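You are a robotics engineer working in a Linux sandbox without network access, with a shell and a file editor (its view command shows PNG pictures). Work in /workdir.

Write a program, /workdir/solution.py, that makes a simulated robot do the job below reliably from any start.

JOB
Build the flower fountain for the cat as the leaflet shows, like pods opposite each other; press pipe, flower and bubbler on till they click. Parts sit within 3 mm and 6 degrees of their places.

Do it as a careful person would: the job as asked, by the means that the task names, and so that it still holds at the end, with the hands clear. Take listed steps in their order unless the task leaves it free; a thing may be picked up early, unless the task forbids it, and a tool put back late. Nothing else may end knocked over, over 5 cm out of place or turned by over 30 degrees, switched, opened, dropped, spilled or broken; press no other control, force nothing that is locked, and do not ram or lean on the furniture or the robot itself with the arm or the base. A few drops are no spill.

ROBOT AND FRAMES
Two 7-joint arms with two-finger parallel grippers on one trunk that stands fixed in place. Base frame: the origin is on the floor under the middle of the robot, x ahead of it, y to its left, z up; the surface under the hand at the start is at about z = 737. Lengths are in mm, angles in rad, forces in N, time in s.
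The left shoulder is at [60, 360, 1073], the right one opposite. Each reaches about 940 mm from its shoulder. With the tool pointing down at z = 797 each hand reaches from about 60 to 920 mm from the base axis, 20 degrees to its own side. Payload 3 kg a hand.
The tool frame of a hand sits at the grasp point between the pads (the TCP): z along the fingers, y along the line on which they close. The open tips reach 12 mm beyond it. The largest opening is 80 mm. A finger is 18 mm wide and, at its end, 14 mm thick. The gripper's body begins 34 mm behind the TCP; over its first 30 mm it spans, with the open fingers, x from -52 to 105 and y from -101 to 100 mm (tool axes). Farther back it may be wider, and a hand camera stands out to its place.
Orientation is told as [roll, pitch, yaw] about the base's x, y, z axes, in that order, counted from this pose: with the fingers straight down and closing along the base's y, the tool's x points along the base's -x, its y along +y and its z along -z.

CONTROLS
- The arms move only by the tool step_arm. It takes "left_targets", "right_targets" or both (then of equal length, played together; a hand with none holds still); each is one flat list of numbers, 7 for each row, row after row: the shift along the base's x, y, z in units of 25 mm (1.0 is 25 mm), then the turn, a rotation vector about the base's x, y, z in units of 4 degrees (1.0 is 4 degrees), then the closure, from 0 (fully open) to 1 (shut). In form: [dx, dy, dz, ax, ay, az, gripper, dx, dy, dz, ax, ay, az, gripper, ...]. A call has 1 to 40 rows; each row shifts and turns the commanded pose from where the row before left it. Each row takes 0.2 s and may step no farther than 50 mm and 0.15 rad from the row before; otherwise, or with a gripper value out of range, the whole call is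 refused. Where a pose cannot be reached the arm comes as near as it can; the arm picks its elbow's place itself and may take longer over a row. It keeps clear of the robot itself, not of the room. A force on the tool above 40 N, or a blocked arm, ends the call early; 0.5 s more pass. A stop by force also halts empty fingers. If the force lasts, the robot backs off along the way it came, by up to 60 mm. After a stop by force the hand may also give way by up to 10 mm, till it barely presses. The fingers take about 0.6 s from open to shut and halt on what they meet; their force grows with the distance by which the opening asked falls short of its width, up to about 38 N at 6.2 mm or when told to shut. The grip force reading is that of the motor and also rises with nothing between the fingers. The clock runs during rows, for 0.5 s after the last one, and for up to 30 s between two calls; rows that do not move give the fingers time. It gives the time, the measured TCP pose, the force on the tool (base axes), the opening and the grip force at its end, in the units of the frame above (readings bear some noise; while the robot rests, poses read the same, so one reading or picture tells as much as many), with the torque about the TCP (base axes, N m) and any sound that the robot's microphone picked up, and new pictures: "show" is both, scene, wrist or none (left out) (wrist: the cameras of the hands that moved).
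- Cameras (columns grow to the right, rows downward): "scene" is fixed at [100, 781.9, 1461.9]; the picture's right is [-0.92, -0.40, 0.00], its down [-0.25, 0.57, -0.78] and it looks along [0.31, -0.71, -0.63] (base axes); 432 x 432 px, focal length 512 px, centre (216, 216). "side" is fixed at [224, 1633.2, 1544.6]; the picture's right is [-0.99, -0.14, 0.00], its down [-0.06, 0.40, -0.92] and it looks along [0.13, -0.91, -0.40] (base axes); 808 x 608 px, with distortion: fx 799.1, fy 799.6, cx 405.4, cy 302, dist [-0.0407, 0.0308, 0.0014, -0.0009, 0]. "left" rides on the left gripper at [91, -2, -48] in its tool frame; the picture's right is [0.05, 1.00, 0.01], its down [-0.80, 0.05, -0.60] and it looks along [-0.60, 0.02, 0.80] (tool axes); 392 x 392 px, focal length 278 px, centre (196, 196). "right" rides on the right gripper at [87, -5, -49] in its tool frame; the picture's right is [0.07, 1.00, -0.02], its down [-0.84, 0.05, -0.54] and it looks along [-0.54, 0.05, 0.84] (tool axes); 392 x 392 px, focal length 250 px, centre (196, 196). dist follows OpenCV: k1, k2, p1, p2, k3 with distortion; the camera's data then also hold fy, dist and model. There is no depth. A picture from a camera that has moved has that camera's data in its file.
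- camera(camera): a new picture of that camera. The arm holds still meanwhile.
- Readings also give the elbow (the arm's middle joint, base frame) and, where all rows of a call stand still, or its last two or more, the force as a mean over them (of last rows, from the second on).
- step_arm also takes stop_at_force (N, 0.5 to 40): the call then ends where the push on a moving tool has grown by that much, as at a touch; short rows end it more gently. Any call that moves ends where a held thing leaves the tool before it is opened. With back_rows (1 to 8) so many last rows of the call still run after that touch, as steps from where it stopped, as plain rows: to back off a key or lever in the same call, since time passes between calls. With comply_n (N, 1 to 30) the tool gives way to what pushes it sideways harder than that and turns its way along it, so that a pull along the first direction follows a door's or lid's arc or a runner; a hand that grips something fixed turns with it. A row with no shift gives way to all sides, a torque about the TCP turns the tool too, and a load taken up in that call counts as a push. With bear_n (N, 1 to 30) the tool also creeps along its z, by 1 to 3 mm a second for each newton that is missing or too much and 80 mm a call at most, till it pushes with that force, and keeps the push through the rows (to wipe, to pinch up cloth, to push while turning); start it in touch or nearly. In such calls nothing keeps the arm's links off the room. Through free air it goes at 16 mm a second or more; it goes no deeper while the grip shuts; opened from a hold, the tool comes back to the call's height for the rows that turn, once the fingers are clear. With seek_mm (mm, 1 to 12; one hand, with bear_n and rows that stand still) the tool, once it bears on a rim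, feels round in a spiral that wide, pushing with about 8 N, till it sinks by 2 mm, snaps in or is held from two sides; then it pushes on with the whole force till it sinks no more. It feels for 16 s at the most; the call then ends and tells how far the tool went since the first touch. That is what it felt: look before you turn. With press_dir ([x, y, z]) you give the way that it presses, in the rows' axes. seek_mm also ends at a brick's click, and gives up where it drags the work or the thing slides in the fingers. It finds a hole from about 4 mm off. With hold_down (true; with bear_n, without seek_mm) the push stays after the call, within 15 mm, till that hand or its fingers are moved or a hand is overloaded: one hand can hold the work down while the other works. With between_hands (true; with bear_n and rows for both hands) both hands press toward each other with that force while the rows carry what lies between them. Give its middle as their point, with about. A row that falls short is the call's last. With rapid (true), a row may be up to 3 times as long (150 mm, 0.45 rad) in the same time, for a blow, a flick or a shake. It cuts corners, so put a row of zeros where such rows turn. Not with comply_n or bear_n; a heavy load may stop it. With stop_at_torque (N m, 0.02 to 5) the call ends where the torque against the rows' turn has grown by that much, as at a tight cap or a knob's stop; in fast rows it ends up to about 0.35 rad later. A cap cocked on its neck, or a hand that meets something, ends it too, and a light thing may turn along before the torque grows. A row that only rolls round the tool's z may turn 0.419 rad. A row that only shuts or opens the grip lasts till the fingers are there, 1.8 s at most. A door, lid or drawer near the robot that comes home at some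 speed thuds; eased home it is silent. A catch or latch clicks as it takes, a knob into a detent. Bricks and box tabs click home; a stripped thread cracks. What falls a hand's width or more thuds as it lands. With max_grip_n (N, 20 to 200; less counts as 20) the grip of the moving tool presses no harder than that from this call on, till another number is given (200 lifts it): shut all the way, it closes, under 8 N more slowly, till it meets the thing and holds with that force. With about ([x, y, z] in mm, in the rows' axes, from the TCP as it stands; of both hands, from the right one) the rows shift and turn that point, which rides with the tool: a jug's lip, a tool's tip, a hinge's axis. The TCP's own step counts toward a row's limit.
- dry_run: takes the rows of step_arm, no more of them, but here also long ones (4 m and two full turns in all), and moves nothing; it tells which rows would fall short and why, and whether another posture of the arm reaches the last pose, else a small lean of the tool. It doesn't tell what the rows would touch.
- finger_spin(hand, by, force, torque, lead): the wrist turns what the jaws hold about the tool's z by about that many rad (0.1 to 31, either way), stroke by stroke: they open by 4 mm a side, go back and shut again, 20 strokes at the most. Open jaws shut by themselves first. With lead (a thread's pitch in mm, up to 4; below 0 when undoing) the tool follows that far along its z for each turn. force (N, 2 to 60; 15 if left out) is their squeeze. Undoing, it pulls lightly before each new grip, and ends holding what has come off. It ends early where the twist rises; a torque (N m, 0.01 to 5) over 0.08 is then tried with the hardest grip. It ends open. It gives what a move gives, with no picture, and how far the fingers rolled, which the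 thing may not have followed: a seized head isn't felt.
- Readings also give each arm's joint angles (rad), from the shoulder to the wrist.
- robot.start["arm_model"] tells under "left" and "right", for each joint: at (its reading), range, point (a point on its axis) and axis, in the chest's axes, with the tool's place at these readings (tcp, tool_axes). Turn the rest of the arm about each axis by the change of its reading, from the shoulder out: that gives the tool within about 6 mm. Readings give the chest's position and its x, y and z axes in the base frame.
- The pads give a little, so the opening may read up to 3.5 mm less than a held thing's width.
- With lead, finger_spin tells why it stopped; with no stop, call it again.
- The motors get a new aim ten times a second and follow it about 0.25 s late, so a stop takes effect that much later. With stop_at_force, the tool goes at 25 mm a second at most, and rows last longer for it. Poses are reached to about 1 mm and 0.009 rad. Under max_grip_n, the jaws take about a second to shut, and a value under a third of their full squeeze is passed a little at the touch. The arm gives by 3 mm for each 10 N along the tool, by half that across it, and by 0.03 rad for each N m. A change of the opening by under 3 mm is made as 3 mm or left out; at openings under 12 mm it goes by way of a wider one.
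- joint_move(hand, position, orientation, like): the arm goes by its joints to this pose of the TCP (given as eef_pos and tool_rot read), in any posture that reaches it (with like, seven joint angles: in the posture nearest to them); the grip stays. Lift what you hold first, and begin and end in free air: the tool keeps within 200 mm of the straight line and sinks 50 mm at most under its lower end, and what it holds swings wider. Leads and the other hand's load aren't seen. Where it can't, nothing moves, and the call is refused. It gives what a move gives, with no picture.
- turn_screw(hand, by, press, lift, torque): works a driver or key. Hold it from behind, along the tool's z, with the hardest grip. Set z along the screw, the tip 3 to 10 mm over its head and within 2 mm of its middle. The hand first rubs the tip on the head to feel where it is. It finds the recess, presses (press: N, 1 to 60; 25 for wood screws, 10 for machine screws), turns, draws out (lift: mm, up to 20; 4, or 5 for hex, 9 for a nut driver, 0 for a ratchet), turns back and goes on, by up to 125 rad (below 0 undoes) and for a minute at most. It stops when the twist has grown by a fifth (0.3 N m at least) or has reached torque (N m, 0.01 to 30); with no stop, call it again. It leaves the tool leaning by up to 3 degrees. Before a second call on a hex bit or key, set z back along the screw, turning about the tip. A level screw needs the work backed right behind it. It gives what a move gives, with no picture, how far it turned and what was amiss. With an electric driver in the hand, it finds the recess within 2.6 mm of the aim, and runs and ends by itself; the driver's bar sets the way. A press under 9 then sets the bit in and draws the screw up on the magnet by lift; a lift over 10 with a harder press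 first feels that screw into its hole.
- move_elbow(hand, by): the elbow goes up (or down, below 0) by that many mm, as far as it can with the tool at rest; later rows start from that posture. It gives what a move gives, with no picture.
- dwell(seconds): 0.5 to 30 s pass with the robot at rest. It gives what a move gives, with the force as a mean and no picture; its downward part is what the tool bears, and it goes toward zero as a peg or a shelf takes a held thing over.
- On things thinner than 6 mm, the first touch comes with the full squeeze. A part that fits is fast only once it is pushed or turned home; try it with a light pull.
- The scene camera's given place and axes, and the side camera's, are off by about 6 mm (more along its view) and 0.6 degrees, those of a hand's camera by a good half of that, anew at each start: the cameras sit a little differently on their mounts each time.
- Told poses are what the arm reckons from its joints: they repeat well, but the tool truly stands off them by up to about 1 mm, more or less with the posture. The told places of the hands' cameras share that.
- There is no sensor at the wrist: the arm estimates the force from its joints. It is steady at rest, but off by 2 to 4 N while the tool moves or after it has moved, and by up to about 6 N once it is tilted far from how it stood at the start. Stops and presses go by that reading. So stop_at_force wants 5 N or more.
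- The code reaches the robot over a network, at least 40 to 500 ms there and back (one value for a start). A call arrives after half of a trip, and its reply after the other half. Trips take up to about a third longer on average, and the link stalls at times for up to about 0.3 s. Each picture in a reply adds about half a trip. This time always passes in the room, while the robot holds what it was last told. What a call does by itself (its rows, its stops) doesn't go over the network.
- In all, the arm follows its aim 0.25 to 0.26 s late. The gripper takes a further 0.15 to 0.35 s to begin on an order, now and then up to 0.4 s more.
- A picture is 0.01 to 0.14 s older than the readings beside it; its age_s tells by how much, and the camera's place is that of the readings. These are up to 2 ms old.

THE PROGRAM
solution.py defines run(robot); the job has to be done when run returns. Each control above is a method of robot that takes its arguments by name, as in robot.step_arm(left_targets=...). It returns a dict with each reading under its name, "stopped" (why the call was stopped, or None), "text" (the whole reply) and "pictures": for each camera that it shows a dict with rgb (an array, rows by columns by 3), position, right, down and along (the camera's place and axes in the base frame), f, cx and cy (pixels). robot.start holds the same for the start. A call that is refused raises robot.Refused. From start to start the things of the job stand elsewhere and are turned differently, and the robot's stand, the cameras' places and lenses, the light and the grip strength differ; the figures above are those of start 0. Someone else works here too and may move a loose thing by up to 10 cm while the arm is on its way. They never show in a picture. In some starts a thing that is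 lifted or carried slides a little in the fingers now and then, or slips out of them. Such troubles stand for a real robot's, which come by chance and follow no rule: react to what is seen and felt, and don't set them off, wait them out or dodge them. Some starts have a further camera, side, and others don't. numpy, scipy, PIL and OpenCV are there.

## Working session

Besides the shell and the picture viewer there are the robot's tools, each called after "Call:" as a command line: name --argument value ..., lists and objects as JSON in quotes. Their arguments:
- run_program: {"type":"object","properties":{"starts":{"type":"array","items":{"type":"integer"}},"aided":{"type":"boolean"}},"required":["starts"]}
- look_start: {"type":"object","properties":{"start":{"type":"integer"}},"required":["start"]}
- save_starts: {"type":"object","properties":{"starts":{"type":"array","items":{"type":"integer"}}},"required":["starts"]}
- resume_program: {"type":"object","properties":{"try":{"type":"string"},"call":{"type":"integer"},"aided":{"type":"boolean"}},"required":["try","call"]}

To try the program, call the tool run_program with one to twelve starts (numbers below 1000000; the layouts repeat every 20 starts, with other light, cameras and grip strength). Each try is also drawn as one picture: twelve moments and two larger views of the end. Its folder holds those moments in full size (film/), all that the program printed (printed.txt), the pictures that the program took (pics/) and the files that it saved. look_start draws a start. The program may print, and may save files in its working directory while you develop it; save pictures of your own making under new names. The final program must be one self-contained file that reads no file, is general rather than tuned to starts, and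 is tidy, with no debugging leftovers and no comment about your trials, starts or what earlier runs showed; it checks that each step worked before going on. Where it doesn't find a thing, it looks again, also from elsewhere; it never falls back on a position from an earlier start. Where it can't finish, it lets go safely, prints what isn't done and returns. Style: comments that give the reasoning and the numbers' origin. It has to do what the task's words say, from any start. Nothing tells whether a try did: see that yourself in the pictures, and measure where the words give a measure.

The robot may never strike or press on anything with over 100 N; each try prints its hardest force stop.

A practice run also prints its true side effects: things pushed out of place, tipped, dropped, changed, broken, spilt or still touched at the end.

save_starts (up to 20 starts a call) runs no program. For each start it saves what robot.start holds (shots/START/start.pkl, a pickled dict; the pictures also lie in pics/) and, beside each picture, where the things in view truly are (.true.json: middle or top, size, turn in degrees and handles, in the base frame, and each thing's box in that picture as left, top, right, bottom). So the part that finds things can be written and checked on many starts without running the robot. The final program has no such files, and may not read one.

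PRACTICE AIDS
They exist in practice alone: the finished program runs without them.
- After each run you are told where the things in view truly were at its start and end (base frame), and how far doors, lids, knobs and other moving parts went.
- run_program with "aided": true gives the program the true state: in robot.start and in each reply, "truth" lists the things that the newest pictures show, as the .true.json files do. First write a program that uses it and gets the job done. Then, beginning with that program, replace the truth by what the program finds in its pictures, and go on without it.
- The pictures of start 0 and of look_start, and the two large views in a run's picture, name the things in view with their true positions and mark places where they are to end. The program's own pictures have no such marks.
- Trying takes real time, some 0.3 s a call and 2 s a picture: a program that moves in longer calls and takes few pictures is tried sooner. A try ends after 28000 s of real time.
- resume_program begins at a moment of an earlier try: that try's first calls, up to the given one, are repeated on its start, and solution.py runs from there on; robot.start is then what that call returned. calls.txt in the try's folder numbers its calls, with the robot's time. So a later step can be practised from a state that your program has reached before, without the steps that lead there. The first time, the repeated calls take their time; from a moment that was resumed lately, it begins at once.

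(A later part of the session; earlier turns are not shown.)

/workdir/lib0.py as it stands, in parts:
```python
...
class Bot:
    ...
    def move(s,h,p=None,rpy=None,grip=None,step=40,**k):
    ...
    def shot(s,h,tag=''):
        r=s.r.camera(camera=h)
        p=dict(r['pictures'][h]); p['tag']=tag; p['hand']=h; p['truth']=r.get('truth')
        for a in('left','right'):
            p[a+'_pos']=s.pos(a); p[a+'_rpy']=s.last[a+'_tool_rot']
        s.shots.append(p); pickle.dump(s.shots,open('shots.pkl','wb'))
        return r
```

```bash
cd /workdir; ls -R runs/002_start0; cat runs/002_start0/calls.txt | cut -c1-200; cat > mont.py <<'E'
import pickle,numpy as np,cv2,sys
from PIL import Image
def mont(ims,cols,path,scale=1):
    ims=[cv2.resize(i,None,fx=scale,fy=scale,interpolation=cv2.INTER_CUBIC) if scale!=1 else i for i in ims]
    while len(ims)%cols: ims.append(np.zeros_like(ims[0]))
    Image.fromarray(np.vstack([np.hstack(ims[i:i+cols]) for i in range(0,len(ims),cols)])).save(path)
if __name__=='__main__':
    S=pickle.load(open(sys.argv[1]+'/shots.pkl','rb'))
    a,b=int(sys.argv[2]),int(sys.argv[3])
    mont([s['rgb'] for s in S[a:b]],int(sys.argv[4]),'v/m.png',float(sys.argv[5]))
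    print([(i+a,s.get('tag')) for i,s in enumerate(S[a:b])])
E
python3 mont.py runs/002_start0 0 1 1 3; cp v/m.png v/m0.png;  python3 mont.py runs/002_start0 1 7 3 1.6
```

```text
runs/002_start0:
calls.txt
film
film.png
pics
printed.txt
shots.pkl
solution.py

runs/002_start0/film:
00_0s.png
01_0s.png
02_8s.png
03_8s.png
04_8s.png
05_8s.png
06_15s.png
07_15s.png
08_15s.png
09_15s.png
10_19s.png
11_19s.png

runs/002_start0/pics:
000_left.json
000_left.png
000_right.json
000_right.png
000_scene.json
000_scene.png
000_side.json
000_side.png
003_right.json
003_right.png
006_right.json
006_right.png
008_right.json
008_right.png
010_right.json
010_right.png
013_right.json
013_right.png
015_right.json
015_right.png
017_right.json
017_right.png
1 1.8 s step_arm
2 4.7 s step_arm
3 4.9 s camera
4 7.7 s step_arm
5 7.8 s camera
6 9.5 s step_arm
7 9.7 s camera
8 12.2 s step_arm
9 12.4 s camera
10 15.2 s step_arm
11 15.4 s camera
12 17.1 s step_arm
13 17.3 s camera
14 19.0 s step_arm
15 19.2 s camera
[(0, '')]
[(1, ''), (2, ''), (3, ''), (4, ''), (5, ''), (6, '')]
```

View /workdir/v/m0.png

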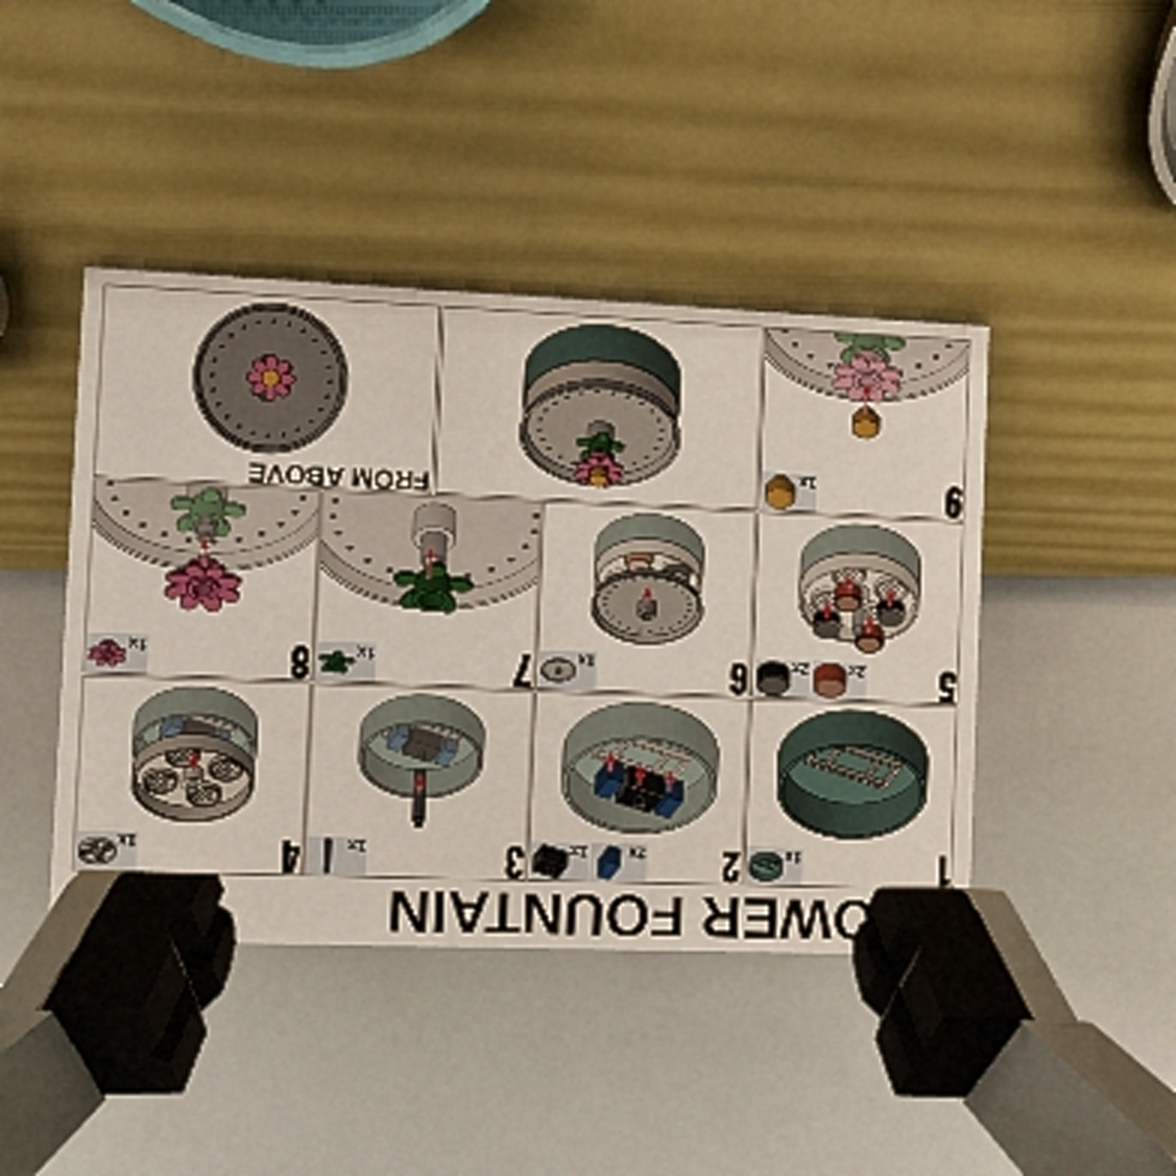

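View /workdir/v/m.png

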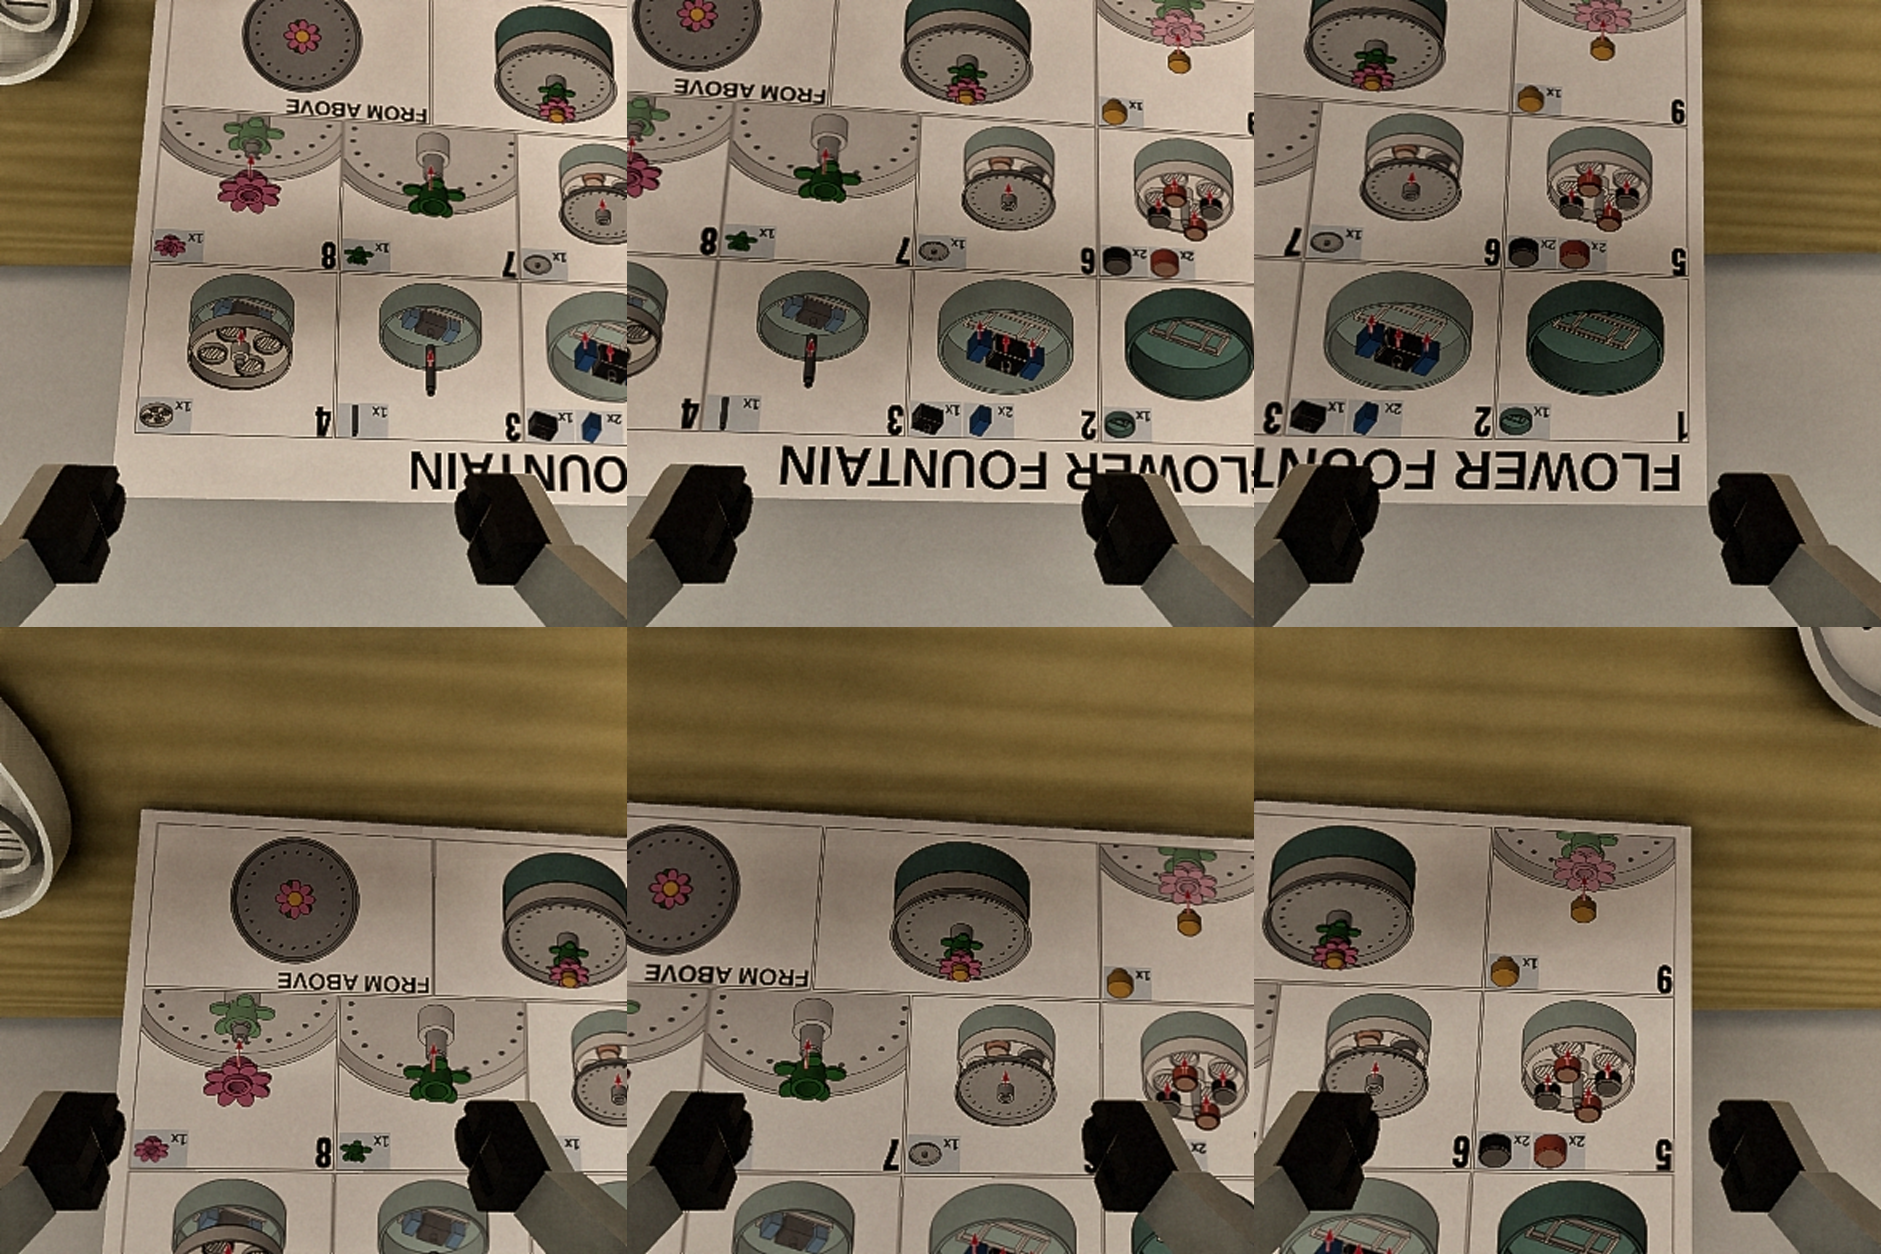

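View /workdir/runs/002_start0/film.png

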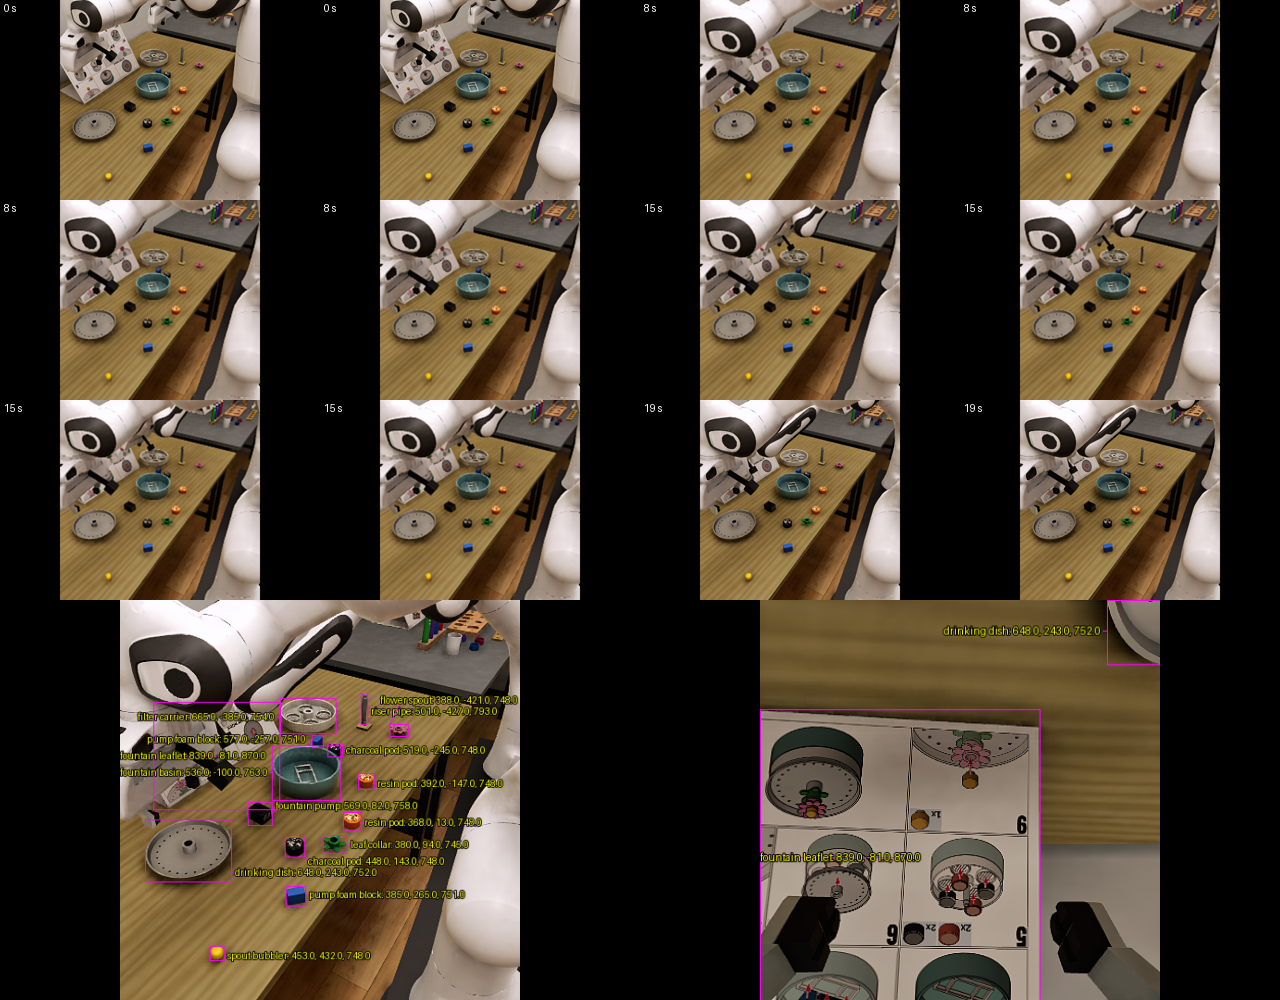

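Call:
look_start --start 7

```text
time_s: 0.0
left_eef_pos: [415.7, 527.3, 1050.2]
left_tool_rot: [0.0, 0.0, 0.002]
left_contact_force: [0.0, 0.0, 0.0]
left_ft_torque: [0.0, 0.0, 0.0]
left_width: 80.1
left_grip_force: 0.1
left_joint angles: [-0.442, -0.45, 0.002, 2.588, 0.002, 1.005, -0.44]
left_elbow: [3.1, 333.2, 1393.0]
right_eef_pos: [406.7, 57.5, 1097.0]
right_tool_rot: [0.0, 0.0, -0.002]
right_contact_force: [0.0, 0.0, 0.0]
right_ft_torque: [0.0, 0.0, 0.0]
right_width: 80.1
right_grip_force: 0.1
right_joint angles: [0.791, -0.033, 0.086, 2.042, 0.003, 1.134, 0.876]
right_elbow: [104.8, -304.0, 1392.1]
chest position: [0.1, -0.1, 1073.0]
chest axes: [[1.0, -0.0001, 0.0], [0.0001, 1.0, 0.0], [0.0, 0.0, 1.0]]
pictures: runs/003_start7/pics/000_scene.png, runs/003_start7/pics/000_right.png, runs/003_start7/pics/000_left.png, runs/003_start7/pics/000_side.png
```

```bash
cd /workdir; cat lib0.py > solution.py; cat >> solution.py <<'E'
def run(robot):
    b=Bot(robot)
    T=robot.start['truth']
    def get(n): return [t for t in T if n in t['name']]
    def views(h,t,low=True):
        c=np.array(t['centre']); z0,z1=t['foot_top_z']
        b.move(h,[c[0],c[1],900],[0,0,0])
        b.move(h,[c[0]+60,c[1],max(z1+30,800)],[0,0.4,0]); b.shot(h,t['name'])
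        b.move(h,[c[0],c[1],z1+22],[0,0,0]); b.shot(h,t['name'])
        if low:
            b.move(h,[c[0],c[1],max(z1+22,805)],[0,-0.4,0]); b.shot(h,t['name'])
        b.move(h,[c[0],c[1],900],[0,0,0])
    for n in('fountain pump','dish','leaf collar','bubbler'): views('left',get(n)[0])
    views('left',get('foam')[0]);views('left',get('charcoal')[0])
    b.move('left',[450,400,1000])
    for n in('basin','resin','flower','pipe','carrier'): views('right',get(n)[0])
    h='right'
    c=np.array(get('pipe')[0]['centre'])
    b.move(h,[c[0]-30,c[1],900],[0,-0.3,0]);b.move(h,[c[0]-30,c[1],805],[0,-0.3,0]); b.shot(h,'pipe')
    b.move(h,[c[0]-30,c[1],900],[0,0,0])
E
```

```text
(no output)
```

Call:
run_program --starts '[0]' --aided true

```text
start 0: the program ran to its end; ended at 108 s after 93 calls; force stops 2, the hardest at 198 N; side effects: none; picture: runs/004_start0/film.png
truly, at the start (base frame, mm): fountain pump middle [569.0, 82.0, 758.0], turned -14.0 degrees; pump foam block middle [385.0, 265.0, 751.0], turned 128.0 degrees; pump foam block middle [577.0, -257.0, 751.0], turned -4.0 degrees; filter carrier middle [665.0, -385.0, 754.0], turned 170.0 degrees; charcoal pod middle [448.0, 143.0, 748.0], turned 103.0 degrees; resin pod middle [392.0, -147.0, 748.0], turned 72.0 degrees; charcoal pod middle [519.0, -245.0, 748.0], turned 61.0 degrees; resin pod middle [368.0, 13.0, 748.0], turned 113.0 degrees; drinking dish middle [648.0, 243.0, 752.0], turned 75.0 degrees; leaf collar middle [380.0, 94.0, 745.0], turned -15.0 degrees; riser pipe middle [501.0, -427.0, 793.0], turned -88.0 degrees; flower spout middle [388.0, -421.0, 748.0], turned -15.0 degrees; spout bubbler middle [453.0, 432.0, 748.0], turned 175.0 degrees; fountain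 basin middle [536.0, -100.0, 763.0], turned -52.0 degrees; fountain leaflet middle [839.0, -81.0, 870.0], turned -101.0 degrees
truly, at the end (base frame, mm): fountain pump middle [569.0, 82.0, 758.0], turned -14.0 degrees; pump foam block middle [385.0, 265.0, 751.0], turned 128.0 degrees; pump foam block middle [577.0, -257.0, 751.0], turned -4.0 degrees; filter carrier middle [665.0, -385.0, 754.0], turned 170.0 degrees; charcoal pod middle [448.0, 143.0, 748.0], turned 103.0 degrees; resin pod middle [392.0, -147.0, 748.0], turned 72.0 degrees; charcoal pod middle [519.0, -245.0, 748.0], turned 61.0 degrees; resin pod middle [368.0, 13.0, 748.0], turned 113.0 degrees; drinking dish middle [648.0, 243.0, 752.0], turned 75.0 degrees; leaf collar middle [380.0, 94.0, 745.0], turned -15.0 degrees; riser pipe middle [481.0, -627.0, 745.0], turned -85.0 degrees; flower spout middle [383.0, -417.0, 748.0], turned -23.0 degrees; spout bubbler middle [453.0, 432.0, 748.0], turned 175.0 degrees; fountain basin middle [536.0, -100.0, 763.0], turned -52.0 degrees
STOP stopped in row 1 (left hand): the arm was blocked (arm near the robot's body); the commanded pose is now the measured one
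STOP stopped in row 3 (right hand): the force on the tool passed its limit at 112 N (the readings are from after the stop); the commanded pose is now the measured one
STOP stopped in row 3 (right hand): the force on the tool passed its limit at 198 N (the readings are from after the stop); the commanded pose is now the measured one
```

```bash
cd /workdir; ls; cat runs/004_start0/printed.txt; python3 - <<'E'
import pickle,numpy as np
S=pickle.load(open('runs/004_start0/shots.pkl','rb'))
for i,s in enumerate(S): print(i,s['tag'],s['hand'],s[s['hand']+'_pos'],s[s['hand']+'_rpy'],s['position'],[t['centre'] for t in s['truth'] if 'pipe' in t['name']])
E
python3 mont.py runs/004_start0 0 9 3 1.5; cp v/m.png v/m0.png; python3 mont.py runs/004_start0 9 18 3 1.5; cp v/m.png v/m1.png; python3 mont.py runs/004_start0 18 34 4 1.2
```

```text
lib0.py
mont.py
pics
runs
shots
solution.py
start0
tools_truth.py
v
STOP stopped in row 1 (left hand): the arm was blocked (arm near the robot's body); the commanded pose is now the measured one
STOP stopped in row 3 (right hand): the force on the tool passed its limit at 112 N (the readings are from after the stop); the commanded pose is now the measured one
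STOP stopped in row 3 (right hand): the force on the tool passed its limit at 198 N (the readings are from after the stop); the commanded pose is now the measured one
0 fountain pump left [628.2  82.7 808.6] [0.0, 0.402, 0.002] [563.7  80.4 888.2] [[501.0, -427.0, 793.0]]
1 fountain pump left [568.7  82.2 801.2] [0.002, -0.003, -0.002] [478.   79.1 849.4] [[501.0, -427.0, 793.0]]
2 fountain pump left [569.7  81.2 805.5] [-0.003, -0.402, 0.003] [467.6  79.3 814.3] [[501.0, -427.0, 793.0]]
3 drinking dish left [707.9 242.9 800.4] [-0.005, 0.396, 0.001] [643.2 240.9 880. ] [[501.0, -427.0, 793.0]]
4 drinking dish left [648.8 243.1 789.5] [0.005, 0.005, 0.007] [559.1 240.7 837.8] [[501.0, -427.0, 793.0]]
5 drinking dish left [647.8 243.  804.5] [-0.003, -0.405, 0.002] [545.8 241.2 813.2] [[501.0, -427.0, 793.0]]
6 leaf collar left [440.3  93.5 800.5] [0.005, 0.403, 0.0] [376.3  91.8 879.5] [[501.0, -427.0, 793.0]]
7 leaf collar left [380.6  94.4 775.3] [-0.002, -0.003, 0.007] [289.6  91.4 823.2] [[501.0, -427.0, 793.0]]
8 leaf collar left [379.4  94.1 805.6] [-0.002, -0.393, -0.007] [277.5  92.7 815.4] [[501.0, -427.0, 793.0]]
9 spout bubbler left [512.9 431.6 799.3] [0.002, 0.407, 0.005] [448.1 429.6 879.8] [[501.0, -427.0, 793.0]]
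10 spout bubbler left [452.8 432.2 781. ] [0.002, -0.002, -0.005] [362.  430.6 829.1] [[501.0, -427.0, 793.0]]
11 spout bubbler left [453.6 433.2 804.5] [-0.005, -0.401, 0.0] [351.5 430.8 813.4] [[501.0, -427.0, 793.0]]
12 pump foam block left [444.8 264.4 800. ] [-0.003, 0.401, 0.004] [380.3 262.3 879.5] [[501.0, -427.0, 793.0]]
13 pump foam block left [385.8 265.7 787.3] [0.0, 0.0, -0.004] [295.  263.8 835. ] [[501.0, -427.0, 793.0]]
14 pump foam block left [384.4 264.  804.9] [-0.003, -0.403, 0.002] [282.  261.9 813.6] [[501.0, -427.0, 793.0]]
15 charcoal pod left [507.9 142.5 799.2] [-0.003, 0.409, -0.003] [443.6 141.4 879.8] [[501.0, -427.0, 793.0]]
16 charcoal pod left [448.2 143.2 781.8] [0.002, -0.009, 0.007] [357.  141.  828.8] [[501.0, -427.0, 793.0]]
17 charcoal pod left [447.7 143.3 805.1] [0.003, -0.401, -0.005] [345.5 141.7 813.9] [[501.0, -427.0, 793.0]]
18 fountain basin right [595.9 -99.8 820. ] [0.003, 0.4, 0.004] [ 535.3 -105.5  900.1] [[501.0, -427.0, 793.0]]
19 fountain basin right [ 536.  -100.8  810.6] [0.005, 0.002, -0.002] [ 449.3 -105.1  861.8] [[501.0, -427.0, 793.0]]
20 fountain basin right [ 536.  -100.2  811.2] [-0.003, -0.4, 0.004] [ 435.8 -104.6  824.4] [[501.0, -427.0, 793.0]]
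21 resin pod right [ 449.5 -146.7  803.7] [0.005, 0.403, 0.007] [ 389.7 -152.2  884.4] [[501.0, -427.0, 793.0]]
22 resin pod right [ 392.3 -146.5  781. ] [0.0, -0.001, -0.005] [ 305.6 -151.1  831.4] [[501.0, -427.0, 793.0]]
23 resin pod right [ 392.1 -147.8  805.4] [0.002, -0.396, -0.002] [ 292.5 -152.4  818.1] [[501.0, -427.0, 793.0]]
24 flower spout right [ 442.3 -420.9  815.5] [0.002, 0.339, -0.007] [ 376.7 -425.2  892.8] [[501.0, -428.0, 793.0]]
25 flower spout right [ 387.2 -420.9  780.8] [-0.005, 0.005, 0.0] [ 300.7 -425.7  832.1] [[471.0, -527.0, 745.0]]
26 flower spout right [ 388.4 -420.9  805. ] [0.002, -0.399, -0.004] [ 288.4 -426.   818.2] [[481.0, -628.0, 745.0]]
27 riser pipe right [ 393.8 -421.5  840.4] [0.0, -0.26, 0.005] [ 296.7 -426.8  866.8] [[481.0, -627.0, 745.0]]
28 riser pipe right [ 395.  -421.4  840. ] [0.0, -0.258, 0.005] [ 298.  -426.5  866.8] [[481.0, -627.0, 745.0]]
29 riser pipe right [ 501.3 -426.1  862.7] [0.005, -0.407, -0.007] [ 400.8 -430.6  875.2] [[481.0, -627.0, 745.0]]
30 filter carrier right [ 725.  -387.1  801.1] [0.002, 0.393, 0.0] [ 663.8 -392.   881.5] [[481.0, -627.0, 745.0]]
31 filter carrier right [ 666.3 -383.   793. ] [0.0, 0.004, -0.001] [ 579.4 -387.7  844.3] [[481.0, -627.0, 745.0]]
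32 filter carrier right [ 664.2 -385.4  805.1] [-0.003, -0.408, 0.0] [ 564.3 -390.   817.1] [[481.0, -627.0, 745.0]]
33 pipe right [ 471.5 -427.5  805.7] [0.0, -0.297, -0.002] [ 373.7 -432.4  828. ] [[481.0, -627.0, 745.0]]
[(0, 'fountain pump'), (1, 'fountain pump'), (2, 'fountain pump'), (3, 'drinking dish'), (4, 'drinking dish'), (5, 'drinking dish'), (6, 'leaf collar'), (7, 'leaf collar'), (8, 'leaf collar')]
[(9, 'spout bubbler'), (10, 'spout bubbler'), (11, 'spout bubbler'), (12, 'pump foam block'), (13, 'pump foam block'), (14, 'pump foam block'), (15, 'charcoal pod'), (16, 'charcoal pod'), (17, 'charcoal pod')]
[(18, 'fountain basin'), (19, 'fountain basin'), (20, 'fountain basin'), (21, 'resin pod'), (22, 'resin pod'), (23, 'resin pod'), (24, 'flower spout'), (25, 'flower spout'), (26, 'flower spout'), (27, 'riser pipe'), (28, 'riser pipe'), (29, 'riser pipe'), (30, 'filter carrier'), (31, 'filter carrier'), (32, 'filter carrier'), (33, 'pipe')]
```

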